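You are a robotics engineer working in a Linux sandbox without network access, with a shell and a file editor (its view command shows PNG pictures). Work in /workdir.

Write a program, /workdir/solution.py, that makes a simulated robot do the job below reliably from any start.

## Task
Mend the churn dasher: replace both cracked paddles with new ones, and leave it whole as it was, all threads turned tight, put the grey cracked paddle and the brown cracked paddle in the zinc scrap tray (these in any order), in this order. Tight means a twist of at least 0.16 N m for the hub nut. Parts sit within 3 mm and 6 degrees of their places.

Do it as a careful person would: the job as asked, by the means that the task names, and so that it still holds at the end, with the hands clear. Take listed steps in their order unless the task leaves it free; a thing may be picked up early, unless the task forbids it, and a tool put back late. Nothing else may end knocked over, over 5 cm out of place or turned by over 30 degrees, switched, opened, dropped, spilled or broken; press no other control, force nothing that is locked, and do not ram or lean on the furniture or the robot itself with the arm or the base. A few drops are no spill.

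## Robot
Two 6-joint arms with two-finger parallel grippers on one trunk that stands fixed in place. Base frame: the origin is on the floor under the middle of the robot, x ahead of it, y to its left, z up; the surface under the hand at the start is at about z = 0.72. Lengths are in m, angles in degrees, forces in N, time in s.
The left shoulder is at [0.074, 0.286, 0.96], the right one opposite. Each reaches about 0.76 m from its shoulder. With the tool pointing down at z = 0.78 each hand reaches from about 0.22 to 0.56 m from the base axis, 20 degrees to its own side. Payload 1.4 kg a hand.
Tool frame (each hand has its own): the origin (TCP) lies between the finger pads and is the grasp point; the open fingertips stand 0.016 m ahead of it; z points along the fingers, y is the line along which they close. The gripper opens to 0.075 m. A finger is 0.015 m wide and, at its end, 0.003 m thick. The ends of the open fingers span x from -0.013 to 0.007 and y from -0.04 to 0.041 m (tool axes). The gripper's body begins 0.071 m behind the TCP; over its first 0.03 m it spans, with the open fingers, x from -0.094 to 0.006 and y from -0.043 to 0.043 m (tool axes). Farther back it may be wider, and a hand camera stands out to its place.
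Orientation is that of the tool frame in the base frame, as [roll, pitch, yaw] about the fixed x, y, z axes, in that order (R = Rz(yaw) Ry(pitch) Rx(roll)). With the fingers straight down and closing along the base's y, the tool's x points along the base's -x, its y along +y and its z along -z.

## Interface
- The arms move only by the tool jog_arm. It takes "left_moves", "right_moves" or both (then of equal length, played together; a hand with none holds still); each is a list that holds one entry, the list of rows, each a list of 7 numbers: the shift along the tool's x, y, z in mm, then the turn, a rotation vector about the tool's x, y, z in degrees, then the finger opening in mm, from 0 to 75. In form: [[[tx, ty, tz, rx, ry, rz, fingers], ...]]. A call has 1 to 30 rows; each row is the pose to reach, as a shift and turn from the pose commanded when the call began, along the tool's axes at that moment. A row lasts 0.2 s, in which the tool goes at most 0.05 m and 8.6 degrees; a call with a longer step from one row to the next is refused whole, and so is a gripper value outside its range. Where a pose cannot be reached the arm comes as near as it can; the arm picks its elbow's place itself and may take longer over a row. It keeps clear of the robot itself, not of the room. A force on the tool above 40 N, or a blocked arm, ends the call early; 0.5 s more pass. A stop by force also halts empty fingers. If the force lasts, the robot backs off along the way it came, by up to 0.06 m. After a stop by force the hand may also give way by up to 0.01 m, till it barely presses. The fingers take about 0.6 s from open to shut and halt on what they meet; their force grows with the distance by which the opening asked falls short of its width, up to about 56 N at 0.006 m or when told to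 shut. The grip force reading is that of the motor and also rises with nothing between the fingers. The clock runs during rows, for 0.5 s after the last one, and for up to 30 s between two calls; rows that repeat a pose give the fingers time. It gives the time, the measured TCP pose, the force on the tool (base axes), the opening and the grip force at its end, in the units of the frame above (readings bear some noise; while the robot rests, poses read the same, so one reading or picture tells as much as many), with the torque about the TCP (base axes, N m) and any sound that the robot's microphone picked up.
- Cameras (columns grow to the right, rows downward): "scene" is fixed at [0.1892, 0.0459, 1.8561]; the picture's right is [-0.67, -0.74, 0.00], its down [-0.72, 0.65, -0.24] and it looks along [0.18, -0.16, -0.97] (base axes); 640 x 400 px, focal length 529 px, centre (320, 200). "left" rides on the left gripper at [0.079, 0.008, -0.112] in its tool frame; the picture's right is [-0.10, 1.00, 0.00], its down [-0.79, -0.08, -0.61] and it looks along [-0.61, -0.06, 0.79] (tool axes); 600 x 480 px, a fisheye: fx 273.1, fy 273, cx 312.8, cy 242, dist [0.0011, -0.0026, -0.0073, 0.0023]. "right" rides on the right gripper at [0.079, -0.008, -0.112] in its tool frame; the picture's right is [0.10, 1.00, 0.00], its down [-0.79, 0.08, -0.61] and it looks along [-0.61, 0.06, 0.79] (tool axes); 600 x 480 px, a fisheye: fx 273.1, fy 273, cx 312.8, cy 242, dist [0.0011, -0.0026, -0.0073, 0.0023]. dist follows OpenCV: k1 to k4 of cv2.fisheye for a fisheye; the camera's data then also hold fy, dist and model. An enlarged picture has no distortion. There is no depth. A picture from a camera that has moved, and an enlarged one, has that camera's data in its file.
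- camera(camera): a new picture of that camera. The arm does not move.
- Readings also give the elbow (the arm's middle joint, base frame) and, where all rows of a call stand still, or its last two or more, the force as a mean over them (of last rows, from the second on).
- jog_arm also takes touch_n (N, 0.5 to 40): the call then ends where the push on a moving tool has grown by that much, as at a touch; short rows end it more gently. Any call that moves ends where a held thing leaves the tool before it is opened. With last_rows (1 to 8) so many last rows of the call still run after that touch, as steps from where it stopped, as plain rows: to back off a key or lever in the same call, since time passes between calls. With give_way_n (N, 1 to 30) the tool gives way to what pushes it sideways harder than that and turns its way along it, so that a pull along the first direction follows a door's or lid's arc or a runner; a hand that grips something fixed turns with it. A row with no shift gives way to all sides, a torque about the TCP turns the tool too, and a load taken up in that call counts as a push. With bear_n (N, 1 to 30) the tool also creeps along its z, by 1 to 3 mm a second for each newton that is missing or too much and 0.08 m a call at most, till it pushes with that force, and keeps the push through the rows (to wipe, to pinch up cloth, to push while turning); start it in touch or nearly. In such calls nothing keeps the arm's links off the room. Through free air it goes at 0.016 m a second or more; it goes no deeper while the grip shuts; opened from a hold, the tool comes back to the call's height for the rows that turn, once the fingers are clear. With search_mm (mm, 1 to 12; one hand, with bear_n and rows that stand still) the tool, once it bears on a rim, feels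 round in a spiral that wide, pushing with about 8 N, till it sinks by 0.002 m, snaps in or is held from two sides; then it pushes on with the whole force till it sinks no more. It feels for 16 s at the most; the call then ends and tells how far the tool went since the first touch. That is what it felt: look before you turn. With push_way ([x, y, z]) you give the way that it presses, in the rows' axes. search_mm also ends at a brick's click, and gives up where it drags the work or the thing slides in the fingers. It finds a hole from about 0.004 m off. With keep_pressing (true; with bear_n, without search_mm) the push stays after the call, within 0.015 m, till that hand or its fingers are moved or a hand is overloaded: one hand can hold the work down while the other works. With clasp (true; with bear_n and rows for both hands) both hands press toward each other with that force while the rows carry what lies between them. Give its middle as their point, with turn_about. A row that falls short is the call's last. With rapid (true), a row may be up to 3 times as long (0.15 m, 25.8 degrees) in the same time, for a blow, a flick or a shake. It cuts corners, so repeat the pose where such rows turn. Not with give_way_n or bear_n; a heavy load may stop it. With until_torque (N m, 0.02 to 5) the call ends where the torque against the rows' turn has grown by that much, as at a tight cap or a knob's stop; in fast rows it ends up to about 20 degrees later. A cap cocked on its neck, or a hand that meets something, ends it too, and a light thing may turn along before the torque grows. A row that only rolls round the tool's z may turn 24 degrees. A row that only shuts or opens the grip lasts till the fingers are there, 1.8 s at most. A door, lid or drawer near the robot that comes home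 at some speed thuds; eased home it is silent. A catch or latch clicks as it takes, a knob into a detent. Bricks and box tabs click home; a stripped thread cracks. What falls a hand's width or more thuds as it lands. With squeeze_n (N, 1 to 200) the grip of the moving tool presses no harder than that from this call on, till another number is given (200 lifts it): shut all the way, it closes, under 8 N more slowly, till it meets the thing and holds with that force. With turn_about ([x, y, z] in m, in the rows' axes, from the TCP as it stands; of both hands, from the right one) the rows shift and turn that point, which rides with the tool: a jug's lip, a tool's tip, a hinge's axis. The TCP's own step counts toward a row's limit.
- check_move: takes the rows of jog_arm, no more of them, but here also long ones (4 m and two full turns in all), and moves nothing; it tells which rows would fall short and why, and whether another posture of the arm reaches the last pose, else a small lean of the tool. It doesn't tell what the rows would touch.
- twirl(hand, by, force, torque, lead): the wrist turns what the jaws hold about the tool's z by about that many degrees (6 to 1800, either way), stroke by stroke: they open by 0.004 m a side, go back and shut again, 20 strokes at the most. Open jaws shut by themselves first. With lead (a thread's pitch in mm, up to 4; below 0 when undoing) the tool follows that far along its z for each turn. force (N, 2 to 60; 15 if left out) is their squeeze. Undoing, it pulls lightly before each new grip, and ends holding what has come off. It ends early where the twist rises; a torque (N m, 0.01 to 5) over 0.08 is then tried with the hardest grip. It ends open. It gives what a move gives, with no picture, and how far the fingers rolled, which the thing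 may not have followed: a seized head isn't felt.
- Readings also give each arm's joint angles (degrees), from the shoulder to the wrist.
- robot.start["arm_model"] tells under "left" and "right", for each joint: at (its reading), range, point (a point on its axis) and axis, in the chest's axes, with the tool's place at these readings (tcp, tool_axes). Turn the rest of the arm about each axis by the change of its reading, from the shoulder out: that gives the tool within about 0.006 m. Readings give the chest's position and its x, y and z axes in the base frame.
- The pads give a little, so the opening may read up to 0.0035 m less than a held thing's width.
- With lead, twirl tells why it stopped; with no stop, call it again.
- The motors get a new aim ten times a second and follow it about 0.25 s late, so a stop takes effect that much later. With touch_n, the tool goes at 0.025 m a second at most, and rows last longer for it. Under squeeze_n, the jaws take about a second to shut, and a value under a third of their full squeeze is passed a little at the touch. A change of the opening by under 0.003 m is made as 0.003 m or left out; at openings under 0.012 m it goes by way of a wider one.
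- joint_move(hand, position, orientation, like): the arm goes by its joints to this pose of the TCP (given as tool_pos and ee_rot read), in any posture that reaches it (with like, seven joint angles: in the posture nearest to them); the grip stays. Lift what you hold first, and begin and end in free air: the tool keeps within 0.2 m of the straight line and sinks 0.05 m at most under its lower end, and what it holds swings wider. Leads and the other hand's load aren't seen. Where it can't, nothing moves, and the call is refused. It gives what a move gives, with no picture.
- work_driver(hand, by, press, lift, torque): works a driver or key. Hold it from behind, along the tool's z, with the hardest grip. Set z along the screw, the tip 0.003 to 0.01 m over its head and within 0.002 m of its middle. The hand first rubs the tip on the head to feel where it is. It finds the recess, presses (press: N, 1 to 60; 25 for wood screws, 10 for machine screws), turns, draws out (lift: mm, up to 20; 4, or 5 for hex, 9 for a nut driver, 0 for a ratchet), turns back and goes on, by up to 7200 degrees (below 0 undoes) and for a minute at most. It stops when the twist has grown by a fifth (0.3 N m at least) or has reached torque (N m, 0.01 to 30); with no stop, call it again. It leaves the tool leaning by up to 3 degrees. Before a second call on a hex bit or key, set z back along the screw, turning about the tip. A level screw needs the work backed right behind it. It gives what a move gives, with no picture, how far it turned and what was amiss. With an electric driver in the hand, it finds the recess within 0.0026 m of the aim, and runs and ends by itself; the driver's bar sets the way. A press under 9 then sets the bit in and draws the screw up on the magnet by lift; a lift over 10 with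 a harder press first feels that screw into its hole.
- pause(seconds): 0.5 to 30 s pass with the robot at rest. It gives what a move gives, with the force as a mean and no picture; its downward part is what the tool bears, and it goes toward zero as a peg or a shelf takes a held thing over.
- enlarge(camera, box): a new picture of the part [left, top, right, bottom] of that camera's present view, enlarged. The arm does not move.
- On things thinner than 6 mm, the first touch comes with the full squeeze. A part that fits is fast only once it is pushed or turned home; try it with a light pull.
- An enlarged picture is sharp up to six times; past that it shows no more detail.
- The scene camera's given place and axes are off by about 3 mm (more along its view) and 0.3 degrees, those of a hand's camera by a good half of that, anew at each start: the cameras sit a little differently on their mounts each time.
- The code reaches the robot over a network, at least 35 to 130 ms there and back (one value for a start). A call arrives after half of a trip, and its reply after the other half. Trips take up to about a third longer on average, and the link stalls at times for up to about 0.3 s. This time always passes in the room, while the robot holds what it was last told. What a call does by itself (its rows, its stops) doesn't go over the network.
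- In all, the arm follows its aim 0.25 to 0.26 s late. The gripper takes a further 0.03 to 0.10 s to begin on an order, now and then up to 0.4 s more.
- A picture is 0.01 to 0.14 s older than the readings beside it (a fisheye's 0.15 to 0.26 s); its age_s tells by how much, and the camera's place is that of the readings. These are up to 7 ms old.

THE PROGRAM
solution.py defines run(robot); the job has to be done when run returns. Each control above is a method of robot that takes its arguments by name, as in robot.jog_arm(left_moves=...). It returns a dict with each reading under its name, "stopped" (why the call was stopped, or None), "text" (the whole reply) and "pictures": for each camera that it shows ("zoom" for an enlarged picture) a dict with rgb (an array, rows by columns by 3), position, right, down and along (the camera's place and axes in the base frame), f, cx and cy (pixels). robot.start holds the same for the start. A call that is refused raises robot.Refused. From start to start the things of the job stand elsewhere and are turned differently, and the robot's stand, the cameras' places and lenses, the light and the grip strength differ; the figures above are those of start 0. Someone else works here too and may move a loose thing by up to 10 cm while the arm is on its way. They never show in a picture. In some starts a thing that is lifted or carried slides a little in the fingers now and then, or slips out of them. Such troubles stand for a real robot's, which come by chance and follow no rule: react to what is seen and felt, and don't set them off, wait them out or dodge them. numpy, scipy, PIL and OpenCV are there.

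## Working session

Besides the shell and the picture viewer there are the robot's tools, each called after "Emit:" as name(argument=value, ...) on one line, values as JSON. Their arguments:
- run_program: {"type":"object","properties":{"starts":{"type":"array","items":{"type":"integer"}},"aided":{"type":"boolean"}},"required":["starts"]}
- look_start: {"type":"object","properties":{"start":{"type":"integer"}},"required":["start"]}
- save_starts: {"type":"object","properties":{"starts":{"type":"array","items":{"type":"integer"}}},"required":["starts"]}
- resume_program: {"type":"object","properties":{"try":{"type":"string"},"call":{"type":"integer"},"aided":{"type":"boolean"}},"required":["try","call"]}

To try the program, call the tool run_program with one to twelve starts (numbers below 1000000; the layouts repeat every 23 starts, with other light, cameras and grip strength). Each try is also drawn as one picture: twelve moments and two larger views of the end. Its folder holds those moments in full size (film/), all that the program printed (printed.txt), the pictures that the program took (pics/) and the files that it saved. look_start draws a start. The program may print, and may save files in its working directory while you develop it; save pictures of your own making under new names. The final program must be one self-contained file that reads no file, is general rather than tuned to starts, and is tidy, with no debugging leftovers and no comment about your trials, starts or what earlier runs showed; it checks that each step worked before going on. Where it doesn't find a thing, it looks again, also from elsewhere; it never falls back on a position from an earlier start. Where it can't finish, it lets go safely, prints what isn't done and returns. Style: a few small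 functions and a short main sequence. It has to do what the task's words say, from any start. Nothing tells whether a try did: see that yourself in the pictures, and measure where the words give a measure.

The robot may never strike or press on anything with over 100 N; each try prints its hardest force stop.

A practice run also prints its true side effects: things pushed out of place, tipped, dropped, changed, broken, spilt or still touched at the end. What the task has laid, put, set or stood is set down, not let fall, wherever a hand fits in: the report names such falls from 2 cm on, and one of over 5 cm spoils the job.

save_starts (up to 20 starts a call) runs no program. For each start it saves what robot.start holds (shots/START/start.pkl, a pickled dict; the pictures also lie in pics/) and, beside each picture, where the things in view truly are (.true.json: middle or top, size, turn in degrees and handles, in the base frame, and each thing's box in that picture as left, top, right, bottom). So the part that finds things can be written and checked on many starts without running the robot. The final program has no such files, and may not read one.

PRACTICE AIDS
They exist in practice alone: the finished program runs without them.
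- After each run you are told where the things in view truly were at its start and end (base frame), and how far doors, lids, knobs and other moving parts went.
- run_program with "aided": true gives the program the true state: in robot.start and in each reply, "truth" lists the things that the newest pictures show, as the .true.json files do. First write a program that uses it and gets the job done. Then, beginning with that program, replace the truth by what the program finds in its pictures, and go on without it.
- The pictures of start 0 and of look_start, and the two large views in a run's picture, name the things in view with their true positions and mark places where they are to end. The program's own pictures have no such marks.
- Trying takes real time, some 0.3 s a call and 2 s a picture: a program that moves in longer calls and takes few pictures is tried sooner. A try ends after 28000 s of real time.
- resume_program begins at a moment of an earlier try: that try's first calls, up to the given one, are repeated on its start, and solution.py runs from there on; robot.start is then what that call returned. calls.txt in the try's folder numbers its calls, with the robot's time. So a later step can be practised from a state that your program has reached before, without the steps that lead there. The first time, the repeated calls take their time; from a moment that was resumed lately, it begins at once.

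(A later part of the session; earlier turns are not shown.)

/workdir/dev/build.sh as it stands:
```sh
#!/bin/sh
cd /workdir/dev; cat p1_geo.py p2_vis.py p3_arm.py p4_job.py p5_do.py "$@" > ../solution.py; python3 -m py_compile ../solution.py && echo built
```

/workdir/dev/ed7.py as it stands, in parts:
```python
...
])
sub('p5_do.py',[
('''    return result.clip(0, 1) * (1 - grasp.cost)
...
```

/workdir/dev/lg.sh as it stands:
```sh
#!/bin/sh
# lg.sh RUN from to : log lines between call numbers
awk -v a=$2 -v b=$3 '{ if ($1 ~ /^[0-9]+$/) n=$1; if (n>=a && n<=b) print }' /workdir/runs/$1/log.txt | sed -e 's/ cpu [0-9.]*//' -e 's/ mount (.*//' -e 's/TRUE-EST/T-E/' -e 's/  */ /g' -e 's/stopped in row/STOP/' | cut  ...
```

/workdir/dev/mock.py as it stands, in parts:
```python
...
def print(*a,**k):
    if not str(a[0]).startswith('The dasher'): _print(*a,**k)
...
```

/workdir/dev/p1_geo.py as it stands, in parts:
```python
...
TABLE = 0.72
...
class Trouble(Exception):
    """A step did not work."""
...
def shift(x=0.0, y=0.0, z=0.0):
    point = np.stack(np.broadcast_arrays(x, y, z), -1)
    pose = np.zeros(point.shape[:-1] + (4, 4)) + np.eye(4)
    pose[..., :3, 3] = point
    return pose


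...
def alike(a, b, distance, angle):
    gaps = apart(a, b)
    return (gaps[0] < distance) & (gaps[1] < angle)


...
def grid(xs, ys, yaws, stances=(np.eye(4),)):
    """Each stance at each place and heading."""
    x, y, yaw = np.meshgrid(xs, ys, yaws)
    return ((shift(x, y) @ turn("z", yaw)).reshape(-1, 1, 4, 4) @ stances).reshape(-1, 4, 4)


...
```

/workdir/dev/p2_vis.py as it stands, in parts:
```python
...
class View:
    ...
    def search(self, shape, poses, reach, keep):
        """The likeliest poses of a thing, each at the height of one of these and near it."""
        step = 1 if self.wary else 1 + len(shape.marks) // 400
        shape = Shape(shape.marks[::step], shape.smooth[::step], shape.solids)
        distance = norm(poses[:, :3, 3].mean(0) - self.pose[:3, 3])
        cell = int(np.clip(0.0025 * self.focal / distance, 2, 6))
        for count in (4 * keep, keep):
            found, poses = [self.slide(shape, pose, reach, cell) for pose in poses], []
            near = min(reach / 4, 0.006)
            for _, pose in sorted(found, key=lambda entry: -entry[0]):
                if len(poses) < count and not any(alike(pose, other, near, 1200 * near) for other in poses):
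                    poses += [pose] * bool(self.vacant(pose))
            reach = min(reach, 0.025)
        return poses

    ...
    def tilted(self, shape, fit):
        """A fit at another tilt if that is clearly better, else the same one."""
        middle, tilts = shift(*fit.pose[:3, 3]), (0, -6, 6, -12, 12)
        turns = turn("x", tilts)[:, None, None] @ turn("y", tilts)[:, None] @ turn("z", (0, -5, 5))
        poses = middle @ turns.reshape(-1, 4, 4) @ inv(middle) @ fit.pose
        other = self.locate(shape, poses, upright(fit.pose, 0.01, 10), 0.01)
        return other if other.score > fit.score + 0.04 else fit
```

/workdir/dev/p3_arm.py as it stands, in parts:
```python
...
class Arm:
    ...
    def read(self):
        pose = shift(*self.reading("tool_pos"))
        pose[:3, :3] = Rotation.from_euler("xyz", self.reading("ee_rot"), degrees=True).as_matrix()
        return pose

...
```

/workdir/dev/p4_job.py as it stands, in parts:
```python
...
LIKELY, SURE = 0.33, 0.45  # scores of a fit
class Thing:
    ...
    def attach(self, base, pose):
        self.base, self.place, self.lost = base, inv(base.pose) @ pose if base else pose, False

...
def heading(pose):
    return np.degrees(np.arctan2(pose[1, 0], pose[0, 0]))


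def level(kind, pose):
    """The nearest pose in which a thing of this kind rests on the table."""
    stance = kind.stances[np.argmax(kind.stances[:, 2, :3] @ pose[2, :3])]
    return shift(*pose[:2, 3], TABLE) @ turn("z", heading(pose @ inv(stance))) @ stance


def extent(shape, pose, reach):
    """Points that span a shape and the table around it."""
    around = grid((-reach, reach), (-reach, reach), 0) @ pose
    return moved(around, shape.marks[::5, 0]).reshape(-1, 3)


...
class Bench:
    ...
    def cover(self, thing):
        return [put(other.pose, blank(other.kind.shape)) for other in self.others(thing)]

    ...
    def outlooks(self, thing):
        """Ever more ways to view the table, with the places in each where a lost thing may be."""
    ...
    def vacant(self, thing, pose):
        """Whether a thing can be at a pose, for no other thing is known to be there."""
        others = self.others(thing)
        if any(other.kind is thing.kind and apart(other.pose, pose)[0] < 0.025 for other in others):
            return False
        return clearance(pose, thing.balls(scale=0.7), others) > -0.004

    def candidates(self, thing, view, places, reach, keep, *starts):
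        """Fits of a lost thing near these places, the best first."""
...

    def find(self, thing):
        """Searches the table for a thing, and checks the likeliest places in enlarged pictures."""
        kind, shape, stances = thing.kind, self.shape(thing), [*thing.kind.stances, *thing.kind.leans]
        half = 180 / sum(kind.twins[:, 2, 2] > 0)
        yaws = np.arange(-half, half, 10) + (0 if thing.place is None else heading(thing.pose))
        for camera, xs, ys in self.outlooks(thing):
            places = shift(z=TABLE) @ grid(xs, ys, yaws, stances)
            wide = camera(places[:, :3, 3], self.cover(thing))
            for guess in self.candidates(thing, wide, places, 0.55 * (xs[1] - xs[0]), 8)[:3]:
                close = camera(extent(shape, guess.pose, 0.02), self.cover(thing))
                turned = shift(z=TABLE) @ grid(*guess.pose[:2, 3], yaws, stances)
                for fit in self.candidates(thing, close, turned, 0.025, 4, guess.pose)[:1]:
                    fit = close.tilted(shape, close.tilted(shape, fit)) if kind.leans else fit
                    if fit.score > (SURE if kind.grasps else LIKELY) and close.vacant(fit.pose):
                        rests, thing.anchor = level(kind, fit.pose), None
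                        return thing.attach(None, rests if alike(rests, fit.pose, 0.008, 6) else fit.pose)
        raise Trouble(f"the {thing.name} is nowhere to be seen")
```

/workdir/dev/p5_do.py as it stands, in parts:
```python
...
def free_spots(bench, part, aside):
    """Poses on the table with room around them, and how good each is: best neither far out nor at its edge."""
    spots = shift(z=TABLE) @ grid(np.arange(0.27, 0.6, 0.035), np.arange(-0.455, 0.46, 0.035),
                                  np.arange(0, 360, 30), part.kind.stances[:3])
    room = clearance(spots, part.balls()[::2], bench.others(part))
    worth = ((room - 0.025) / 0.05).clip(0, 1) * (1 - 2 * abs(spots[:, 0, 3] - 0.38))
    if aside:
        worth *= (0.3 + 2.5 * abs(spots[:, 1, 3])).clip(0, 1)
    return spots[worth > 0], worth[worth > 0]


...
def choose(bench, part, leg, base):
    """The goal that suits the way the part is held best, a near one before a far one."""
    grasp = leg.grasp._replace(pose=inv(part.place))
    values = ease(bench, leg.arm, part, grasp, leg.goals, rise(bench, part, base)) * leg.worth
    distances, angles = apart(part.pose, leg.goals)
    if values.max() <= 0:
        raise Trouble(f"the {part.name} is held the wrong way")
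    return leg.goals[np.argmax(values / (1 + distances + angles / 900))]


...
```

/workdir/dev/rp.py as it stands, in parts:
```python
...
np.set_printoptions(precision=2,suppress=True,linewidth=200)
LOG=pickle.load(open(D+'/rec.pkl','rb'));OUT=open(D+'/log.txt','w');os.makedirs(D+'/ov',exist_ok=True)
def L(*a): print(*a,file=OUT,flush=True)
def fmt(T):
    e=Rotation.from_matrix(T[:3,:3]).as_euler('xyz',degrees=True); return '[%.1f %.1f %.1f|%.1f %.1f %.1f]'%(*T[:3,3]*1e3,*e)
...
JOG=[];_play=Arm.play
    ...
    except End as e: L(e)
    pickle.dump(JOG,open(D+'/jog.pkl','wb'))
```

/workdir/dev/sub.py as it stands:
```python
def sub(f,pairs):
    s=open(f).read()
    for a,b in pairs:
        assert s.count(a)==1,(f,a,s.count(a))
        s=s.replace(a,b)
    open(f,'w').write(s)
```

Emit:
run_program(starts=[0,11,13,48,129,200,204,208,51,222,223,227])

```text
start 0: the program ran to its end; ended at 665 s after 387 calls; force stops 0; side effects: none; picture: runs/025_start0/film.png
truly, at the start (base frame, m): paddle middle [0.385, 0.294, 0.777], turned -17.0 degrees; paddle middle [0.537, -0.262, 0.809], turned -45.0 degrees; paddle middle [0.537, -0.198, 0.809], turned 45.0 degrees; paddle middle [0.367, 0.237, 0.777], turned -17.0 degrees; hub nut middle [0.505, -0.23, 0.866], turned -90.0 degrees; cracked paddle middle [0.473, -0.262, 0.809], turned -135.0 degrees; cracked paddle middle [0.473, -0.198, 0.809], turned 135.0 degrees; scrap tray top [0.575, -0.013, 0.724], turned 56.0 degrees; paddle rest middle [0.376, 0.265, 0.737], turned -107.0 degrees; zinc scrap tray middle [0.575, -0.013, 0.735], turned 56.0 degrees; dasher hub middle [0.505, -0.23, 0.795], turned -90.0 degrees
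truly, at the end (base frame, m): paddle middle [0.473, -0.198, 0.809], turned 135.0 degrees; paddle middle [0.537, -0.262, 0.809], turned -45.0 degrees; paddle middle [0.537, -0.198, 0.809], turned 45.0 degrees; paddle middle [0.473, -0.262, 0.809], turned -135.0 degrees; hub nut middle [0.505, -0.23, 0.865], turned 123.0 degrees; cracked paddle middle [0.599, 0.022, 0.73], turned -124.0 degrees; cracked paddle middle [0.561, -0.048, 0.73], turned -123.0 degrees; scrap tray top [0.575, -0.013, 0.724], turned 56.0 degrees; paddle rest middle [0.376, 0.265, 0.737], turned -107.0 degrees; dasher hub middle [0.505, -0.23, 0.795], turned -90.0 degrees
The dasher is mended and the cracked paddles lie in the tray.
calls 388 t 664.7

start 11: the program ran to its end; ended at 683 s after 383 calls; force stops 0; side effects: none; picture: runs/025_start11/film.png
truly, at the start (base frame, m): paddle middle [0.52, 0.263, 0.777], turned 31.0 degrees; paddle middle [0.587, -0.312, 0.809], turned -45.0 degrees; paddle middle [0.587, -0.248, 0.809], turned 45.0 degrees; paddle middle [0.552, 0.212, 0.777], turned 31.0 degrees; hub nut middle [0.555, -0.28, 0.866], turned -90.0 degrees; cracked paddle middle [0.523, -0.312, 0.809], turned -135.0 degrees; cracked paddle middle [0.523, -0.248, 0.809], turned 135.0 degrees; scrap tray top [0.463, -0.068, 0.724], turned 152.0 degrees; paddle rest middle [0.536, 0.237, 0.737], turned -59.0 degrees
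truly, at the end (base frame, m): paddle middle [0.524, -0.248, 0.809], turned 135.0 degrees; paddle middle [0.587, -0.312, 0.809], turned -45.0 degrees; paddle middle [0.587, -0.249, 0.809], turned 45.0 degrees; paddle middle [0.523, -0.312, 0.809], turned -135.0 degrees; hub nut middle [0.555, -0.28, 0.865], turned 77.0 degrees; cracked paddle middle [0.5, -0.093, 0.73], turned 152.0 degrees; cracked paddle middle [0.424, -0.051, 0.73], turned -28.0 degrees; scrap tray top [0.469, -0.065, 0.724], turned 152.0 degrees; dasher hub middle [0.555, -0.28, 0.795], turned -90.0 degrees
The dasher is mended and the cracked paddles lie in the tray.
calls 384 t 683.2

start 13: the program ran to its end; ended at 683 s after 409 calls; force stops 0; side effects: none; picture: runs/025_start13/film.png
truly, at the start (base frame, m): paddle middle [0.387, 0.255, 0.777], turned -8.0 degrees; paddle middle [0.537, -0.162, 0.809], turned -45.0 degrees; paddle middle [0.537, -0.098, 0.809], turned 45.0 degrees; paddle middle [0.378, 0.196, 0.777], turned -8.0 degrees; hub nut middle [0.505, -0.13, 0.866], turned -90.0 degrees; cracked paddle middle [0.473, -0.162, 0.809], turned -135.0 degrees; cracked paddle middle [0.473, -0.098, 0.809], turned 135.0 degrees; scrap tray top [0.636, 0.095, 0.724], turned 179.0 degrees; paddle rest middle [0.382, 0.226, 0.737], turned -98.0 degrees; dasher hub middle [0.505, -0.13, 0.795], turned -90.0 degrees; zinc scrap tray middle [0.636, 0.095, 0.735], turned 179.0 degrees
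truly, at the end (base frame, m): paddle middle [0.474, -0.098, 0.809], turned 135.0 degrees; paddle middle [0.537, -0.162, 0.809], turned -45.0 degrees; paddle middle [0.537, -0.099, 0.809], turned 45.0 degrees; paddle middle [0.473, -0.161, 0.809], turned -135.0 degrees; hub nut middle [0.505, -0.13, 0.865], turned 146.0 degrees; cracked paddle middle [0.609, 0.098, 0.742], turned 89.0 degrees; cracked paddle middle [0.619, 0.103, 0.73], turned 106.0 degrees; scrap tray top [0.637, 0.095, 0.724], turned 179.0 degrees; paddle rest middle [0.382, 0.226, 0.737], turned -98.0 degrees
The dasher is mended and the cracked paddles lie in the tray.
calls 410 t 682.7

start 48: the program ran to its end; ended at 631 s after 352 calls; force stops 0; side effects: none; picture: runs/025_start48/film.png
truly, at the start (base frame, m): paddle middle [0.487, 0.169, 0.777], turned 13.0 degrees; paddle middle [0.537, -0.362, 0.809], turned -45.0 degrees; paddle middle [0.537, -0.298, 0.809], turned 45.0 degrees; paddle middle [0.5, 0.111, 0.777], turned 13.0 degrees; hub nut middle [0.505, -0.33, 0.866], turned -90.0 degrees; cracked paddle middle [0.473, -0.362, 0.809], turned -135.0 degrees; cracked paddle middle [0.473, -0.298, 0.809], turned 135.0 degrees; scrap tray top [0.486, -0.121, 0.724], turned -113.0 degrees; dasher hub middle [0.505, -0.33, 0.795], turned -90.0 degrees; zinc scrap tray middle [0.486, -0.121, 0.735], turned -113.0 degrees; paddle rest middle [0.493, 0.14, 0.737], turned -77.0 degrees
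truly, at the end (base frame, m): paddle middle [0.473, -0.298, 0.809], turned 135.0 degrees; paddle middle [0.537, -0.362, 0.809], turned -45.0 degrees; paddle middle [0.537, -0.298, 0.809], turned 45.0 degrees; paddle middle [0.473, -0.362, 0.809], turned -135.0 degrees; hub nut middle [0.505, -0.33, 0.866], turned -111.0 degrees; cracked paddle middle [0.481, -0.163, 0.73], turned 67.0 degrees; cracked paddle middle [0.501, -0.083, 0.73], turned -112.0 degrees; scrap tray top [0.488, -0.119, 0.724], turned -113.0 degrees; dasher hub middle [0.505, -0.33, 0.795], turned -90.0 degrees; green t-shirt middle [0.461, 0.775, 0.722], its own corners (two of the hem, then the upper outer ends) [[0.23, 0.942, 0.722], [0.23, 0.609, 0.722], [0.576, 0.523, 0.723], [0.576, 1.027, 0.723]], the middle of its top edge [0.664, 0.775, 0.722], 100% lying open
The dasher is mended and the cracked paddles lie in the tray.
calls 353 t 630.5

start 129: the program ran to its end; ended at 677 s after 413 calls; force stops 0; side effects: none; picture: runs/025_start129/film.png
truly, at the start (base frame, m): paddle middle [0.593, 0.275, 0.777], turned 23.0 degrees; paddle middle [0.537, -0.212, 0.809], turned -45.0 degrees; paddle middle [0.537, -0.148, 0.809], turned 45.0 degrees; paddle middle [0.617, 0.22, 0.777], turned 23.0 degrees; hub nut middle [0.505, -0.18, 0.866], turned -90.0 degrees; cracked paddle middle [0.473, -0.212, 0.809], turned -135.0 degrees; cracked paddle middle [0.473, -0.148, 0.809], turned 135.0 degrees; scrap tray top [0.482, 0.058, 0.724], turned 4.0 degrees
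truly, at the end (base frame, m): paddle middle [0.474, -0.148, 0.809], turned 135.0 degrees; paddle middle [0.537, -0.212, 0.809], turned -45.0 degrees; paddle middle [0.537, -0.148, 0.809], turned 45.0 degrees; paddle middle [0.473, -0.212, 0.809], turned -135.0 degrees; hub nut middle [0.505, -0.18, 0.865], turned 180.0 degrees; cracked paddle middle [0.456, 0.048, 0.742], turned 170.0 degrees; cracked paddle middle [0.45, 0.044, 0.73], turned -85.0 degrees; scrap tray top [0.483, 0.055, 0.724], turned 5.0 degrees
The dasher is mended and the cracked paddles lie in the tray.
calls 414 t 677.2

start 200: the program ran to its end; ended at 617 s after 359 calls; force stops 0; side effects: none; picture: runs/025_start200/film.png
truly, at the start (base frame, m): paddle middle [0.371, 0.248, 0.777], turned -30.0 degrees; paddle middle [0.487, -0.312, 0.809], turned -45.0 degrees; paddle middle [0.487, -0.248, 0.809], turned 45.0 degrees; paddle middle [0.341, 0.196, 0.777], turned -30.0 degrees; hub nut middle [0.455, -0.28, 0.866], turned -90.0 degrees; cracked paddle middle [0.423, -0.312, 0.809], turned -135.0 degrees; cracked paddle middle [0.423, -0.248, 0.809], turned 135.0 degrees; scrap tray top [0.352, -0.076, 0.724], turned -20.0 degrees; paddle rest middle [0.356, 0.222, 0.737], turned -120.0 degrees; dasher hub middle [0.455, -0.28, 0.795], turned -90.0 degrees
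truly, at the end (base frame, m): paddle middle [0.423, -0.248, 0.809], turned 135.0 degrees; paddle middle [0.487, -0.312, 0.809], turned -45.0 degrees; paddle middle [0.487, -0.248, 0.809], turned 45.0 degrees; paddle middle [0.423, -0.312, 0.809], turned -135.0 degrees; hub nut middle [0.455, -0.28, 0.866], turned -108.0 degrees; cracked paddle middle [0.39, -0.101, 0.73], turned -21.0 degrees; cracked paddle middle [0.331, -0.04, 0.73], turned -20.0 degrees; scrap tray top [0.352, -0.076, 0.724], turned -20.0 degrees; dasher hub middle [0.455, -0.28, 0.795], turned -90.0 degrees; paddle rest middle [0.356, 0.222, 0.737], turned -120.0 degrees; green t-shirt middle [0.411, 0.825, 0.722], its own corners (two of the hem, then the upper outer ends) [[0.18, 0.992, 0.722], [0.18, 0.659, 0.722], [0.526, 0.573, 0.723], [0.526, 1.077, 0.723]], the middle of its top edge [0.614, 0.825, 0.722], 100% lying open
The dasher is mended and the cracked paddles lie in the tray.
calls 360 t 617.0

start 204: the program ran to its end; ended at 660 s after 400 calls; force stops 0; side effects: none; picture: runs/025_start204/film.png
truly, at the start (base frame, m): paddle middle [0.475, 0.321, 0.777], turned -13.0 degrees; paddle middle [0.537, -0.162, 0.809], turned -45.0 degrees; paddle middle [0.537, -0.098, 0.809], turned 45.0 degrees; paddle middle [0.461, 0.262, 0.777], turned -13.0 degrees; hub nut middle [0.505, -0.13, 0.866], turned -90.0 degrees; cracked paddle middle [0.473, -0.162, 0.809], turned -135.0 degrees; cracked paddle middle [0.473, -0.098, 0.809], turned 135.0 degrees; scrap tray top [0.501, 0.078, 0.724], turned 36.0 degrees; paddle rest middle [0.468, 0.291, 0.737], turned -103.0 degrees
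truly, at the end (base frame, m): paddle middle [0.474, -0.098, 0.809], turned 135.0 degrees; paddle middle [0.536, -0.162, 0.809], turned -45.0 degrees; paddle middle [0.537, -0.098, 0.809], turned 45.0 degrees; paddle middle [0.473, -0.161, 0.809], turned -135.0 degrees; hub nut middle [0.505, -0.13, 0.865], turned 98.0 degrees; cracked paddle middle [0.534, 0.1, 0.73], turned 37.0 degrees; cracked paddle middle [0.467, 0.058, 0.73], turned 36.0 degrees; scrap tray top [0.509, 0.078, 0.724], turned 35.0 degrees; paddle rest middle [0.468, 0.291, 0.737], turned -103.0 degrees
! 238 386 the hub nut is not where it was
The dasher is mended and the cracked paddles lie in the tray.
calls 401 t 660.4

start 208: the program ran to its end; ended at 615 s after 357 calls; force stops 0; side effects: none; picture: runs/025_start208/film.png
truly, at the start (base frame, m): paddle middle [0.506, 0.214, 0.777], turned -31.0 degrees; paddle middle [0.487, -0.362, 0.809], turned -45.0 degrees; paddle middle [0.487, -0.298, 0.809], turned 45.0 degrees; paddle middle [0.475, 0.163, 0.777], turned -31.0 degrees; hub nut middle [0.455, -0.33, 0.866], turned -90.0 degrees; cracked paddle middle [0.423, -0.362, 0.809], turned -135.0 degrees; cracked paddle middle [0.423, -0.298, 0.809], turned 135.0 degrees; scrap tray top [0.583, -0.128, 0.724], turned 86.0 degrees; paddle rest middle [0.49, 0.188, 0.737], turned -121.0 degrees; dasher hub middle [0.455, -0.33, 0.795], turned -90.0 degrees
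truly, at the end (base frame, m): paddle middle [0.424, -0.298, 0.809], turned 135.0 degrees; paddle middle [0.487, -0.362, 0.809], turned -45.0 degrees; paddle middle [0.487, -0.298, 0.809], turned 45.0 degrees; paddle middle [0.424, -0.362, 0.809], turned -135.0 degrees; hub nut middle [0.455, -0.33, 0.866], turned -56.0 degrees; cracked paddle middle [0.592, -0.083, 0.73], turned -95.0 degrees; cracked paddle middle [0.58, -0.166, 0.73], turned 86.0 degrees; scrap tray top [0.583, -0.128, 0.724], turned 86.0 degrees; dasher hub middle [0.455, -0.33, 0.795], turned -90.0 degrees; green t-shirt middle [0.411, 0.775, 0.722], its own corners (two of the hem, then the upper outer ends) [[0.18, 0.942, 0.722], [0.18, 0.609, 0.722], [0.526, 0.523, 0.723], [0.526, 1.027, 0.723]], the middle of its top edge [0.614, 0.775, 0.722], 100% lying open
! 68 151 a part slipped out of the right hand
The dasher is mended and the cracked paddles lie in the tray.
calls 358 t 615.0

start 51: the program ran to its end; ended at 662 s after 388 calls; force stops 0; side effects: none; picture: runs/025_start51/film.png
truly, at the start (base frame, m): paddle middle [0.518, 0.263, 0.777], turned 14.0 degrees; paddle middle [0.537, -0.262, 0.809], turned -45.0 degrees; paddle middle [0.537, -0.198, 0.809], turned 45.0 degrees; paddle middle [0.532, 0.205, 0.777], turned 14.0 degrees; hub nut middle [0.505, -0.23, 0.866], turned -90.0 degrees; cracked paddle middle [0.473, -0.262, 0.809], turned -135.0 degrees; cracked paddle middle [0.473, -0.198, 0.809], turned 135.0 degrees; scrap tray top [0.521, -0.026, 0.724], turned -14.0 degrees; dasher hub middle [0.505, -0.23, 0.795], turned -90.0 degrees; paddle rest middle [0.525, 0.234, 0.737], turned -76.0 degrees; zinc scrap tray middle [0.521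, -0.026, 0.735], turned -14.0 degrees
truly, at the end (base frame, m): paddle middle [0.474, -0.198, 0.809], turned 135.0 degrees; paddle middle [0.537, -0.262, 0.809], turned -45.0 degrees; paddle middle [0.537, -0.198, 0.809], turned 45.0 degrees; paddle middle [0.473, -0.262, 0.809], turned -135.0 degrees; hub nut middle [0.505, -0.23, 0.866], turned 126.0 degrees; cracked paddle middle [0.483, -0.013, 0.73], turned -14.0 degrees; cracked paddle middle [0.562, -0.049, 0.73], turned 76.0 degrees; scrap tray top [0.522, -0.026, 0.724], turned -14.0 degrees; dasher hub middle [0.505, -0.23, 0.795], turned -90.0 degrees
The dasher is mended and the cracked paddles lie in the tray.
calls 389 t 662.2

start 222: the program ran to its end; ended at 711 s after 435 calls; force stops 0; side effects: none; picture: runs/025_start222/film.png
truly, at the start (base frame, m): paddle middle [0.388, 0.266, 0.777], turned -23.0 degrees; paddle middle [0.537, -0.162, 0.809], turned -45.0 degrees; paddle middle [0.537, -0.098, 0.809], turned 45.0 degrees; paddle middle [0.364, 0.211, 0.777], turned -23.0 degrees; hub nut middle [0.505, -0.13, 0.866], turned -90.0 degrees; cracked paddle middle [0.473, -0.162, 0.809], turned -135.0 degrees; cracked paddle middle [0.473, -0.098, 0.809], turned 135.0 degrees; scrap tray top [0.641, 0.08, 0.724], turned -128.0 degrees; paddle rest middle [0.376, 0.238, 0.737], turned -113.0 degrees; dasher hub middle [0.505, -0.13, 0.795], turned -90.0 degrees; zinc scrap tray middle [0.641, 0.08, 0.735], turned -128.0 degrees
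truly, at the end (base frame, m): paddle middle [0.473, -0.098, 0.809], turned 135.0 degrees; paddle middle [0.537, -0.162, 0.809], turned -45.0 degrees; paddle middle [0.537, -0.098, 0.809], turned 45.0 degrees; paddle middle [0.473, -0.161, 0.809], turned -135.0 degrees; hub nut middle [0.505, -0.13, 0.866], turned 153.0 degrees; cracked paddle middle [0.671, 0.11, 0.73], turned 53.0 degrees; cracked paddle middle [0.616, 0.045, 0.73], turned 52.0 degrees; scrap tray top [0.641, 0.08, 0.724], turned -128.0 degrees; paddle rest middle [0.375, 0.238, 0.737], turned -113.0 degrees
! 348 586 the fingers missed the nut
The dasher is mended and the cracked paddles lie in the tray.
calls 436 t 710.8

start 223: the program ran to its end; ended at 610 s after 359 calls; force stops 0; side effects: none; picture: runs/025_start223/film.png
truly, at the start (base frame, m): paddle middle [0.371, 0.248, 0.777], turned -30.0 degrees; paddle middle [0.487, -0.312, 0.809], turned -45.0 degrees; paddle middle [0.487, -0.248, 0.809], turned 45.0 degrees; paddle middle [0.341, 0.196, 0.777], turned -30.0 degrees; hub nut middle [0.455, -0.28, 0.866], turned -90.0 degrees; cracked paddle middle [0.423, -0.312, 0.809], turned -135.0 degrees; cracked paddle middle [0.423, -0.248, 0.809], turned 135.0 degrees; scrap tray top [0.352, -0.076, 0.724], turned -20.0 degrees; paddle rest middle [0.356, 0.222, 0.737], turned -120.0 degrees; dasher hub middle [0.455, -0.28, 0.795], turned -90.0 degrees
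truly, at the end (base frame, m): paddle middle [0.424, -0.248, 0.809], turned 135.0 degrees; paddle middle [0.487, -0.312, 0.809], turned -45.0 degrees; paddle middle [0.487, -0.248, 0.809], turned 45.0 degrees; paddle middle [0.423, -0.311, 0.809], turned -135.0 degrees; hub nut middle [0.455, -0.28, 0.866], turned -111.0 degrees; cracked paddle middle [0.388, -0.094, 0.73], turned -20.0 degrees; cracked paddle middle [0.331, -0.041, 0.73], turned -20.0 degrees; scrap tray top [0.353, -0.076, 0.724], turned -20.0 degrees; dasher hub middle [0.455, -0.28, 0.795], turned -90.0 degrees; paddle rest middle [0.356, 0.222, 0.737], turned -120.0 degrees; green t-shirt middle [0.411, 0.825, 0.722], its own corners (two of the hem, then the upper outer ends) [[0.18, 0.992, 0.722], [0.18, 0.659, 0.722], [0.526, 0.573, 0.723], [0.526, 1.077, 0.723]], the middle of its top edge [0.614, 0.825, 0.722], 100% lying open
The dasher is mended and the cracked paddles lie in the tray.
calls 360 t 609.9

start 227: the program ran to its end; ended at 692 s after 410 calls; force stops 0; side effects: none; picture: runs/025_start227/film.png
truly, at the start (base frame, m): paddle middle [0.475, 0.321, 0.777], turned -13.0 degrees; paddle middle [0.537, -0.162, 0.809], turned -45.0 degrees; paddle middle [0.537, -0.098, 0.809], turned 45.0 degrees; paddle middle [0.461, 0.262, 0.777], turned -13.0 degrees; hub nut middle [0.505, -0.13, 0.866], turned -90.0 degrees; cracked paddle middle [0.473, -0.162, 0.809], turned -135.0 degrees; cracked paddle middle [0.473, -0.098, 0.809], turned 135.0 degrees; scrap tray top [0.501, 0.078, 0.724], turned 36.0 degrees; zinc scrap tray middle [0.501, 0.078, 0.735], turned 36.0 degrees; paddle rest middle [0.468, 0.291, 0.737], turned -103.0 degrees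; dasher hub middle [0.505, -0.13, 0.795], turned -90.0 degrees
truly, at the end (base frame, m): paddle middle [0.474, -0.098, 0.809], turned 135.0 degrees; paddle middle [0.537, -0.162, 0.809], turned -45.0 degrees; paddle middle [0.537, -0.099, 0.809], turned 45.0 degrees; paddle middle [0.473, -0.161, 0.809], turned -135.0 degrees; hub nut middle [0.505, -0.13, 0.865], turned 144.0 degrees; cracked paddle middle [0.543, 0.088, 0.73], turned 36.0 degrees; cracked paddle middle [0.466, 0.058, 0.73], turned 35.0 degrees; scrap tray top [0.506, 0.079, 0.724], turned 36.0 degrees; paddle rest middle [0.468, 0.291, 0.737], turned -103.0 degrees
The dasher is mended and the cracked paddles lie in the tray.
calls 411 t 692.1
```

```bash
cd /workdir/dev; export OMP_NUM_THREADS=1; python3 rp.py 025_start222/ & python3 rp.py 025_start208/; wait; sh lg.sh 025_start222 325 362 200; echo; sh lg.sh 025_start208 60 78 200
```

```text
The dasher is mended and the cracked paddles lie in the tray.
The dasher is mended and the cracked paddles lie in the tray.
325 545.3 r stroke<tighten<screw_on_nut 13 [507.7 -129.8 883.6|180.0 12.5 141.7] err (1.1 -1.9 4.1|-0.2 -0.4 0.2) q [44.] F [-1. 0. 1.] Mz 0.03 op 30.0 
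326 547.9 r stroke<tighten<screw_on_nut 8 [509.9 -127.7 885.2|-179.6 12.6 -98.7] err (2.4 2.7 2.7|0.6 -0.5 -0.3) q [43.] F [-2. -1. -1.] Mz -0.01 op 60.0 
327 548.7 r move<stroke<tighten<screw_on_nut 1 [506.4 -128.9 882.9|179.9 11.8 -98.1] err (-1.1 1.4 0.3|-0.2 0.0 0.3) q [44.] F [8. 3. 1.] Mz 0.03 op 60.0 
328 552.3 r stroke<tighten<screw_on_nut 13 [505.1 -128.3 879.6|-179.9 11.6 141.7] err (-1.5 -0.3 0.1|0.2 0.4 0.1) q [44.] F [-4. -1. -0.] Mz 0.06 op 30.7 
329 555.2 r stroke<tighten<screw_on_nut 8 [507.6 -128.8 884.7|180.0 12.6 -98.7] err (0.1 1.5 2.2|0.6 -0.1 -0.2) q [44.] F [-7. -3. -1.] Mz -0.04 op 59.8 
330 558.8 r stroke<tighten<screw_on_nut 13 [507.6 -130.8 884.1|180.0 12.1 141.4] err (1.0 -2.9 4.5|0.0 -0.2 -0.1) q [44.] F [-4. -1. 1.] Mz 0.06 op 30.7 
331 561.8 r stroke<tighten<screw_on_nut 8 [507.6 -131.1 882.6|179.9 12.6 -98.8] err (0.1 -0.7 0.1|0.7 -0.0 -0.3) q [44.] F [-9. -3. -2.] Mz -0.08 op 59.8 
332 565.4 r stroke<tighten<screw_on_nut 13 [509.1 -129.9 883.2|179.9 12.7 -176.1] err (2.6 -1.9 3.6|-0.1 -0.7 42.4) q [46.] F [6. 4. 2.] Mz -0.05 op 30.0 STOP 11 (right hand): the torque grew by the a
333 566.4 r fingers<tighten<screw_on_nut 1 [508.9 -129.7 882.8|179.8 12.5 -176.1] err (2.3 -1.8 3.2|0.1 -0.5 42.4) q [46.] F [3. 0. 1.] Mz 0.01 op 60.0 
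334 567.5 r back_off<tighten<screw_on_nut 3 [507.6 -129.9 913.7|-180.0 12.3 -176.0] err (-1.3 -0.1 0.9|-0.3 0.1 -0.0) q [39.] F [-4. -2. -2.] Mz -0.03 op 60.0 
335 568.7 r back_off<tighten<screw_on_nut 3 [502.2 -129.7 940.1|-179.9 12.1 -176.0] err (-2.4 0.4 -2.2|-0.3 0.4 0.0) q [34.] F [-5. -3. -4.] Mz 0.04 op 60.0 
336 572.7 r withdraw<travel<reach_nut<tighten< 17 [236.8 -498.1 983.8|-179.6 -0.4 149.8] err (-3.2 1.9 3.8|-0.1 0.5 -0.2) q [84.] F [ 3. -3. 2.] Mz -0.08 op 60.0 
339 578.3 r travel<reach_nut<tighten<screw_on_ 17 [504.0 -130.8 943.2|179.9 12.7 -158.7] err (1.5 0.1 1.0|0.4 -0.7 -0.2) q [34.] F [1. 1. 1.] Mz 0.01 op 60.0 
 LOOK dasher #341 [0.61 0.35 0.33] n850 d(0.2 -0.6 -2.1|-0.3 0.2 -0.3) off [-0.2 1.2 0.3 0.8 -1. 2.4]
 GAUGE hub nut #342 [0.5 0.49 0.19] n125 d(-0.2 -0.5 -0.3|-0.0 0.3 0.1) => -0.3 
343 582.2 r move<descend<reach_nut<tighten<scr 3 [506.1 -129.7 915.1|-179.9 11.7 -158.8] err (-0.6 -0.6 -1.3|0.2 -0.0 -0.3) q [38.] F [-4. -0. 0.] Mz 0.01 op 60.0 
344 583.1 r move<descend<reach_nut<tighten<scr 2 [505.9 -130.8 894.9|-179.8 11.2 -158.5] err (-0.8 -1.7 -3.5|-0.1 0.4 -0.0) q [42.] F [4. 2. 1.] Mz -0.06 op 60.0 
345 584.0 r move<descend<reach_nut<tighten<scr 1 [511.4 -128.5 905.0|-179.7 12.7 -158.3] err (4.7 0.6 6.7|0.3 -1.0 0.1) q [40.] F [8. 3. 1.] Mz 0.04 op 60.0 
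346 585.1 r back_off<reach_nut<tighten<screw_o 3 [512.1 -128.4 936.2|-179.5 12.7 -158.2] err (0.7 0.1 1.1|-0.2 -0.1 0.0) q [30.] F [-9. -4. -2.] Mz 0.03 op 60.0 
347 586.3 r back_off<reach_nut<tighten<screw_o 3 [507.6 -130.6 966.3|-179.9 12.8 -158.6] err (0.2 -0.6 1.7|0.3 0.0 -0.3) q [21.] F [-5. -2. -3.] Mz -0.01 op 60.0 
!!! the fingers missed the nut
348 590.3 r withdraw<travel<reach_nut<tighten< 17 [235.5 -501.6 981.5|-179.7 0.3 149.6] err (-4.5 -1.6 1.5|-0.4 -0.1 -0.4) q [85.] F [ 2. -2. 2.] Mz -0.07 op 60.0 
351 596.1 r travel<reach_nut<tighten<screw_on_ 17 [506.6 -129.2 942.7|-179.7 12.4 -158.4] err (3.7 1.3 2.5|0.3 -0.7 0.0) q [31.] F [-4. -1. -1.] Mz -0.03 op 60.0 
 LOOK dasher #353 [0.67 0.35 0.32] n873 d(-0.7 0.5 0.2|0.2 0.1 0.0) off [-0.2 1.1 0.2 0.9 -1. 2.4]
 GAUGE hub nut #354 [0.47 0.46 0.17] n130 d(-0.1 -0.2 -0.2|-0.0 0.2 0.0) => -0.2 
355 600.3 r move<descend<reach_nut<tighten<scr 3 [505.0 -128.9 916.4|-179.9 11.5 -158.6] err (-1.1 0.3 -0.4|-0.1 0.1 -0.2) q [37.] F [3. 1. 1.] Mz 0.04 op 60.0 
356 601.3 r move<descend<reach_nut<tighten<scr 2 [505.5 -132.7 897.3|179.4 11.0 -158.8] err (-0.6 -3.6 -1.5|0.3 0.8 -0.2) q [41.] F [-0. 1. -0.] Mz -0.01 op 60.0 
357 602.0 r move<descend<reach_nut<tighten<scr 1 [505.7 -130.4 897.4|-179.8 11.4 -158.4] err (-0.5 -1.2 -1.4|-0.2 0.1 0.0) q [42.] F [6. 1. 1.] Mz 0.07 op 60.0 
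358 603.6 r move<descend<reach_nut<tighten<scr 5 [505.3 -127.5 881.7|-179.9 11.6 -158.3] err (-0.8 1.7 0.9|-0.0 0.0 0.1) q [45.] F [-2. -1. 0.] Mz -0.01 op 60.0 
359 605.2 r stroke<tighten<screw_on_nut 4 [510.7 -128.8 885.4|-179.8 12.4 -103.2] err (3.6 1.3 4.5|0.5 -0.7 0.2) q [42.] F [4. 1. 2.] Mz -0.03 op 60.0 
360 606.0 r move<stroke<tighten<screw_on_nut 1 [509.2 -129.4 883.9|-179.8 11.7 -103.2] err (2.1 0.6 3.0|-0.1 -0.5 0.3) q [42.] F [4. 1. 2.] Mz 0.04 op 60.0 
361 607.4 r stroke<tighten<screw_on_nut 12 [506.3 -130.0 879.8|179.7 11.6 -106.4] err (0.1 -2.2 1.9|0.7 0.4 107.1) q [44.] F [-3. -0. -2.] Mz -0.06 op 30.5 STOP 4 (right hand): the torque grew by the 
362 608.3 r fingers<tighten<screw_on_nut 1 [506.4 -130.1 879.9|179.7 11.6 -106.4] err (0.1 -2.2 1.9|0.7 0.4 107.1) q [44.] F [-1. 0. -0.] Mz 0.00 op 60.5 

60 137.6 r stroke<unscrew<take_off_nut 11 [454.6 -331.1 889.8|179.3 12.0 -94.3] err (-0.6 0.1 -9.2|0.2 0.8 -0.3) q [72.] F [-1. -1. -1.] Mz -0.07 op 30.0 
61 140.8 r stroke<unscrew<take_off_nut 11 [455.1 -328.5 888.6|-180.0 12.3 86.1] err (-0.2 -0.1 0.0|-0.2 0.1 0.0) q [73.] F [-5. -0. 0.] Mz 0.04 op 60.1 
62 144.0 r stroke<unscrew<take_off_nut 11 [454.6 -328.4 899.6|179.9 11.8 -93.6] err (-0.6 2.9 0.0|-0.1 0.2 0.3) q [71.] F [-1. 1. -0.] Mz -0.05 op 30.0 
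63 145.0 r fingers<unscrew<take_off_nut 1 [454.9 -327.9 899.6|179.9 12.0 -93.6] err (-0.3 3.3 -0.0|0.1 0.2 0.3) q [71.] F [-2. 0. -0.] Mz -0.01 op 29.7 
64 146.1 r unscrew<take_off_nut 2 [454.8 -331.5 916.8|179.9 12.1 -93.7] err (-0.4 -0.3 -0.6|0.1 0.2 0.2) q [68.] F [-4. 1. -2.] Mz -0.03 op 29.4 
 INSPECT hub nut #66 [0.44 0.2 0.19] n108 d(0.4 -0.3 -7.0|-0.5 -0.5 0.0) 
!!! a part slipped out of the right hand
67 150.7 r travel<set_down<take_off_nut 12 [268.0 -314.8 814.3|179.8 13.0 -89.3] err (-1.9 1.7 9.4|0.5 -0.3 0.8) q [131.] F [ 2. -0. 2.] Mz 0.01 op 0.0 STOP 12 (right hand): the held thing left the to
68 153.1 r withdraw<travel<overlook<outlooks< 9 [240.0 -498.5 979.8|-180.0 -0.1 150.3] err (-0.0 1.5 -0.2|0.0 0.1 0.3) q [82.] F [-2. 2. -2.] Mz 0.08 op 0.0 
71 157.3 r travel<overlook<outlooks<find 7 [279.4 -311.8 920.1|179.9 0.4 -168.9] err (-0.6 1.2 0.1|0.1 -0.4 0.2) q [105.] F [ 3. -1. 0.] Mz 0.00 op 74.9 
 FIND hub nut #73 [0.67 0.66 0.11] n93 d(0.7 0.5 -0.5|-0.2 0.6 0.0) #74 [0.6 0.58 0.57] n91 d(0.3 0.2 -1.1|-0.1 0.3 -9.1) [318.2 -277.7 720.0|0.0 0.0 -95.8]
===== take_out 0 at call 74
75 162.8 r travel<pick<take_out 5 [415.4 -368.6 897.6|179.7 19.9 -134.4] err (-0.7 1.5 -1.5|0.2 0.4 -0.1) q [89.] F [-4. 1. -1.] Mz -0.06 op 36.0 
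 LOOK dasher #77 [0.73 0.26] n824 d(-0.0 1.9 -1.5|0.6 -0.1 0.1) off [-0.2 1.3 -0.3 -0.6 -1.9 -0.7]
 LOOK grey paddle #78 [0.76 0.56] n249 d(-0.3 -0.2 0.4|0.0 -0.0 0.1) 
```

```bash
cd /workdir/dev; python3 - <<'E'
from sub import sub
sub('p5_do.py',[('grid(np.arange(0.27, 0.6, 0.035), np.arange','grid(np.arange(0.305, 0.6, 0.035), np.arange')])
E
export OMP_NUM_THREADS=1; python3 mock.py -v $(seq 0 11) > m1.txt 2>&1 & python3 mock.py -v $(seq 12 22) > m2.txt 2>&1; wait; cat m1.txt m2.txt | awk '/^    /{ if ($0 ~ /False/) { match($0,/\[[^|]*/); s=s " " substr($1,1,2) substr($0,RSTART,RLENGTH) "]" } next } /^  /{next} {print substr($0,1,170); print "     " s; s=""}'
```

```text
0  t 512 calls 237 pics 67 cpu 11.8 clear 9(overlook) link 82 margin 6 huR7 crR9 crR8 neL9 neR8 neL9 neR8 huR9 crR4 crR9 crL2 
      hu[375 -385 720] cr[340 -245 765] cr[515 -420 765] ne[375 70 765] ne[375 70 765] cr[375 35 765]
1  t 481 calls 215 pics 63 cpu 10.8 clear 8(clear_away) link 48 margin 6 huR7 crR9 crR9 neL9 neR8 neL9 neR8 huR9 crR4 crR2 
      hu[340 -175 720] cr[340 -455 765] cr[340 70 765] ne[410 -35 765] ne[410 -35 765]
2  t 499 calls 225 pics 63 cpu 8.6 clear 9(overlook) link 92 margin 5 huR7 crR9 crR9 neL9 neR8 neL9 neR8 huR9 crL4 crR4 
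      hu[340 -455 720] cr[340 -315 765] cr[305 105 765] ne[305 -35 765] ne[305 -35 765]
3  t 483 calls 215 pics 63 cpu 12.5 clear 7(clear_away) link 78 margin 9 huR7 crR8 crR8 neL9 neR8 neL9 neR8 huR9 crR4 crR2 
      hu[375 -420 720] cr[550 -420 765] cr[480 -455 765] ne[305 210 765] ne[305 210 765]
4  t 485 calls 216 pics 63 cpu 10.6 clear 9(overlook) link 92 margin 8 huR7 crR8 crR8 neL9 neR8 neL9 neR8 huR9 crR4 crL4 
      hu[375 -455 720] cr[375 140 765] cr[550 -420 765] ne[305 35 765] ne[305 35 765]
5  t 494 calls 223 pics 63 cpu 20.9 clear 9(overlook) link 73 margin 6 huR7 crR8 crR9 neL9 neR8 neL9 neR8 huR9 crR4 crR7^ 
      hu[375 -385 720] cr[515 -420 765] cr[340 -245 765] ne[375 175 765] ne[375 175 765]
6  t 492 calls 223 pics 63 cpu 6.6 clear 9(overlook) link 89 margin 5 huR7 crR9 crR8 neL8 neR8 neL9 neR8 huR9 crR4 crR4 
      hu[375 -420 720] cr[340 -280 765] cr[515 -420 765] ne[375 175 765] ne[375 175 765]
7  t 491 calls 223 pics 63 cpu 6.4 clear 9(overlook) link 63 margin 6 huR7 crR8 crR9 neL9 neR8 neL9 neR8 huR9 crR4 crR2 
      hu[375 -385 720] cr[515 -420 765] cr[340 -245 765] ne[375 -35 765] ne[375 -35 765]
8  t 490 calls 223 pics 63 cpu 22.5 clear 8(clear_away) link 75 margin 5 huR7 crR8 crR9 neL9 neR8 neL9 neR8 huR9 crR4 crR7^ 
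      hu[375 -385 720] cr[515 -420 765] cr[340 -245 765] ne[375 -0 765] ne[375 -0 765]
9  t 483 calls 215 pics 63 cpu 6.5 clear 8(clear_away) link 70 margin 6 huR7 crR8 crR9 neL9 neR8 neL9 neR8 huR9 crR4 crR3 
      hu[375 -350 720] cr[515 -385 765] cr[340 -455 765] ne[305 -175 765] ne[305 -175 765]
10  t 483 calls 216 pics 63 cpu 7.3 clear 9(overlook) link 92 margin 5 huR7 crR8 crR9 neL9 neR8 neL9 neR8 huR9 crR4 crR3 
      hu[375 -350 720] cr[515 -385 765] cr[340 -455 765] ne[305 -140 765] ne[305 -140 765]
11  t 520 calls 251 pics 63 cpu 6.5 clear 7(clear_away) link 56 margin 5 huR7 crR8 crR8 neL9 neR8 neL9 neR8 huR9 crR4 crR4 
      hu[375 -280 720] cr[375 -455 765] cr[550 -420 765] ne[375 175 765] ne[375 175 765]
12  t 481 calls 215 pics 63 cpu 7.2 clear 9(overlook) link 71 margin 5 huR7 crR8 crR9 neL9 neR8 neL9 neR8 huR9 crR4 crR3 
      hu[375 -350 720] cr[515 -385 765] cr[340 -455 765] ne[305 -105 765] ne[305 -105 765]
13  t 525 calls 260 pics 63 cpu 20.3 clear 9(overlook) link 72 margin 6 huR7 crR9 crL7 neL9 neR8 neL9 neR7 huR9 crL4 crL7^ 
      hu[375 -280 720] cr[340 -105 765] cr[375 420 765] ne[375 35 765] ne[375 35 765]
14  t 513 calls 232 pics 63 cpu 14.8 clear 8(travel) link 76 margin 4 huR7 crR4 crR8 neL8 neR8 neL9 neR8 huR9 crR4 crL1 
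      hu[375 -350 720] cr[410 280 765] cr[515 -385 765] ne[340 -140 765] ne[340 -140 765]
15  t 523 calls 260 pics 63 cpu 11.8 clear 9(overlook) link 68 margin 6 huR7 crR9 crL7 neL9 neR8 neL9 neR7 huR9 crL4 crL2 
      hu[375 -280 720] cr[340 -105 765] cr[410 420 765] ne[375 35 765] ne[375 35 765]
16  t 489 calls 218 pics 63 cpu 10.3 clear 7(clear_away) link 50 margin 5 huR7 crR8 crR7 neL7 neR7 neL7 neR8 huR9 crL4 crR3 
      hu[375 -455 720] cr[550 -420 765] cr[480 105 765] ne[305 105 765] ne[305 -245 765]
17  t 527 calls 252 pics 63 cpu 9.7 clear 9(overlook) link 92 margin 6 huR7 crR8 crR9 neL9 neR8 neL9 neR8 huR9 crR3 crL4 
      hu[375 -350 720] cr[375 140 765] cr[340 -455 765] ne[305 -175 765] ne[305 -175 765]
18  t 487 calls 223 pics 63 cpu 6.7 clear 9(overlook) link 89 margin 5 huR7 crR9 crR9 neL9 neR8 neL9 neR8 huR9 crR4 crR3 
      hu[375 -420 720] cr[340 -280 765] cr[340 -175 765] ne[340 175 765] ne[340 175 765]
19  t 491 calls 217 pics 63 cpu 9.7 clear 9(overlook) link 67 margin 9 huR7 crR8 crL7 neL9 neR8 neL9 neR8 huR9 crL3 crR3 
      hu[375 -350 720] cr[515 -385 765] cr[375 315 765] ne[340 175 765] ne[340 175 765]
20  t 523 calls 260 pics 63 cpu 7.8 clear 9(overlook) link 72 margin 6 huR7 crR9 crL7 neL9 neR8 neL9 neR7 huR9 crL4 crL3 
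      hu[375 -280 720] cr[340 -105 765] cr[375 455 765] ne[305 175 765] ne[305 175 765]
21  t 489 calls 217 pics 63 cpu 7.7 clear 9(overlook) link 92 margin 6 huR7 crR9 crL7 neL9 neR8 neL9 neR8 huR9 crL4 crR0 
      hu[375 -350 720] cr[340 -455 765] cr[410 455 765] ne[305 175 765] ne[305 175 765]
22  t 525 calls 260 pics 63 cpu 8.2 clear 9(overlook) link 72 margin 6 huR7 crR9 crL7 neL9 neR8 neL9 neL7 huR9 crL4 crL4 
      hu[375 -280 720] cr[340 -105 765] cr[375 315 765] ne[305 210 765] ne[375 455 765]
```

```bash
cd /workdir/dev; python3 - <<'E'
from sub import sub
sub('p2_vis.py',[('''                if len(poses) < count and not any(alike(pose, other, near, 1200 * near) for other in poses):
                    poses += [pose] * bool(self.vacant(pose))
''','''                wanted = len(poses) < count and not any(alike(pose, other, near, 1200 * near) for other in poses)
                if wanted and self.vacant(pose):
                    poses.append(pose)
''')])
s=open('p4_job.py').read()
a=s.index('    def find(self, thing):')
s=s[:a]+'''    def verify(self, thing, camera, guess):
        """The pose of a lost thing if an enlarged picture shows it near a guess, else None."""
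        kind, shape = thing.kind, self.shape(thing)
        view = camera(extent(shape, guess, 0.02), self.cover(thing))
        fits = self.candidates(thing, view, resting_poses(thing, *guess[:2, 3]), 0.025, 4, guess)
        if not fits:
            return None
        fit = view.tilted(shape, view.tilted(shape, fits[0])) if kind.leans else fits[0]
        if fit.score < (SURE if kind.grasps else LIKELY) or not view.vacant(fit.pose):
            return None
        flat = level(kind, fit.pose)
        return flat if alike(flat, fit.pose, 0.008, 6) else fit.pose

    def find(self, thing):
        """Searches the table for a thing, and checks the likeliest places in each view."""
        for camera, xs, ys in self.outlooks(thing):
            places = resting_poses(thing, xs, ys)
            view = camera(places[:, :3, 3], self.cover(thing))
            for guess in self.candidates(thing, view, places, 0.55 * (xs[1] - xs[0]), 8)[:3]:
                pose = self.verify(thing, camera, guess.pose)
                if pose is not None:
                    thing.anchor = None
                    return thing.attach(None, pose)
        raise Trouble(f"the {thing.name} is nowhere to be seen")
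'''
open('p4_job.py','w').write(s)
sub('p4_job.py',[('def extent(shape','''def resting_poses(thing, xs, ys):
    """The ways in which a lost thing may rest at these places."""
    half = 180 / sum(thing.kind.twins[:, 2, 2] > 0)
    yaws = np.arange(-half, half, 10) + (0 if thing.place is None else heading(thing.pose))
    return shift(z=TABLE) @ grid(xs, ys, yaws, [*thing.kind.stances, *thing.kind.leans])


def extent(shape''')])
sub('p5_do.py',[('    if values.max() <= 0:','    if values.max(initial=0) <= 0:')])
E
./build.sh rec.py; awk 'length>120' p[1-5]*.py; OMP_NUM_THREADS=1 timeout 200 python3 - <<'E'
import sys,shutil,os
sys.argv=['rp.py','025_start208','-dev']
src=open('rp.py').read().replace("OUT=open(D+'/log.txt','w')","OUT=sys.stdout").replace("def L(*a): print(*a,file=OUT,flush=True)","def L(*a):\n    if 'FIND' in a: print(*a)")
exec(src.replace("pickle.dump(JOG,open(D+'/jog.pkl','wb'))","pass"))
E
```

```text
built
  FIND dasher  #3 [0.56 0.55 0.24] n456 d(0.0 -1.2 -0.1|-0.0 0.2 4.9) #4 [0.63 0.61 0.31] n465 d(0.9 -0.2 0.8|0.0 -0.6 -0.0)   cpu 7.3 [458.0 -327.6 720.0|0.0 0.0 -0.1]
  FIND scrap tray  #5 [0.62 0.61 0.38] n111 d(2.0 -0.5 -0.4|-0.0 0.6 -5.0) #6 [0.75 0.47 0.35] n110 d(2.1 -1.0 0.7|0.3 -0.4 0.7)   cpu 1.9 [585.8 -125.1 720.0|0.0 0.0 -94.3]
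  FIND paddle rest  #7 [0.54 0.53 0.47] n339 d(-0.9 -3.7 0.2|-0.9 0.9 177.9) #8 [0.57 0.38 0.28] n337 d(1.0 0.7 -0.8|0.8 0.5 -0.1)   cpu 7.5 [495.0 191.5 720.0|0.0 0.0 -31.6]Traceback (most recent call last):
  File "<stdin>", line 4, in <module>
  File "<string>", line 93, in <module>
  File "sol", line 1410, in run
  File "<string>", line 91, in persist
  File "sol", line 1374, in persist
  File "sol", line 1303, in check_new
  File "sol", line 1265, in study
  File "sol", line 862, in overlook
  File "sol", line 854, in travel
  File "sol", line 845, in swing
  File "sol", line 704, in sweep
  File "<string>", line 71, in follow
  File "sol", line 665, in follow
  File "<string>", line 81, in play
  File "<string>", line 10, in L
ValueError: The truth value of an array with more than one element is ambiguous. Use a.any() or a.all()
```

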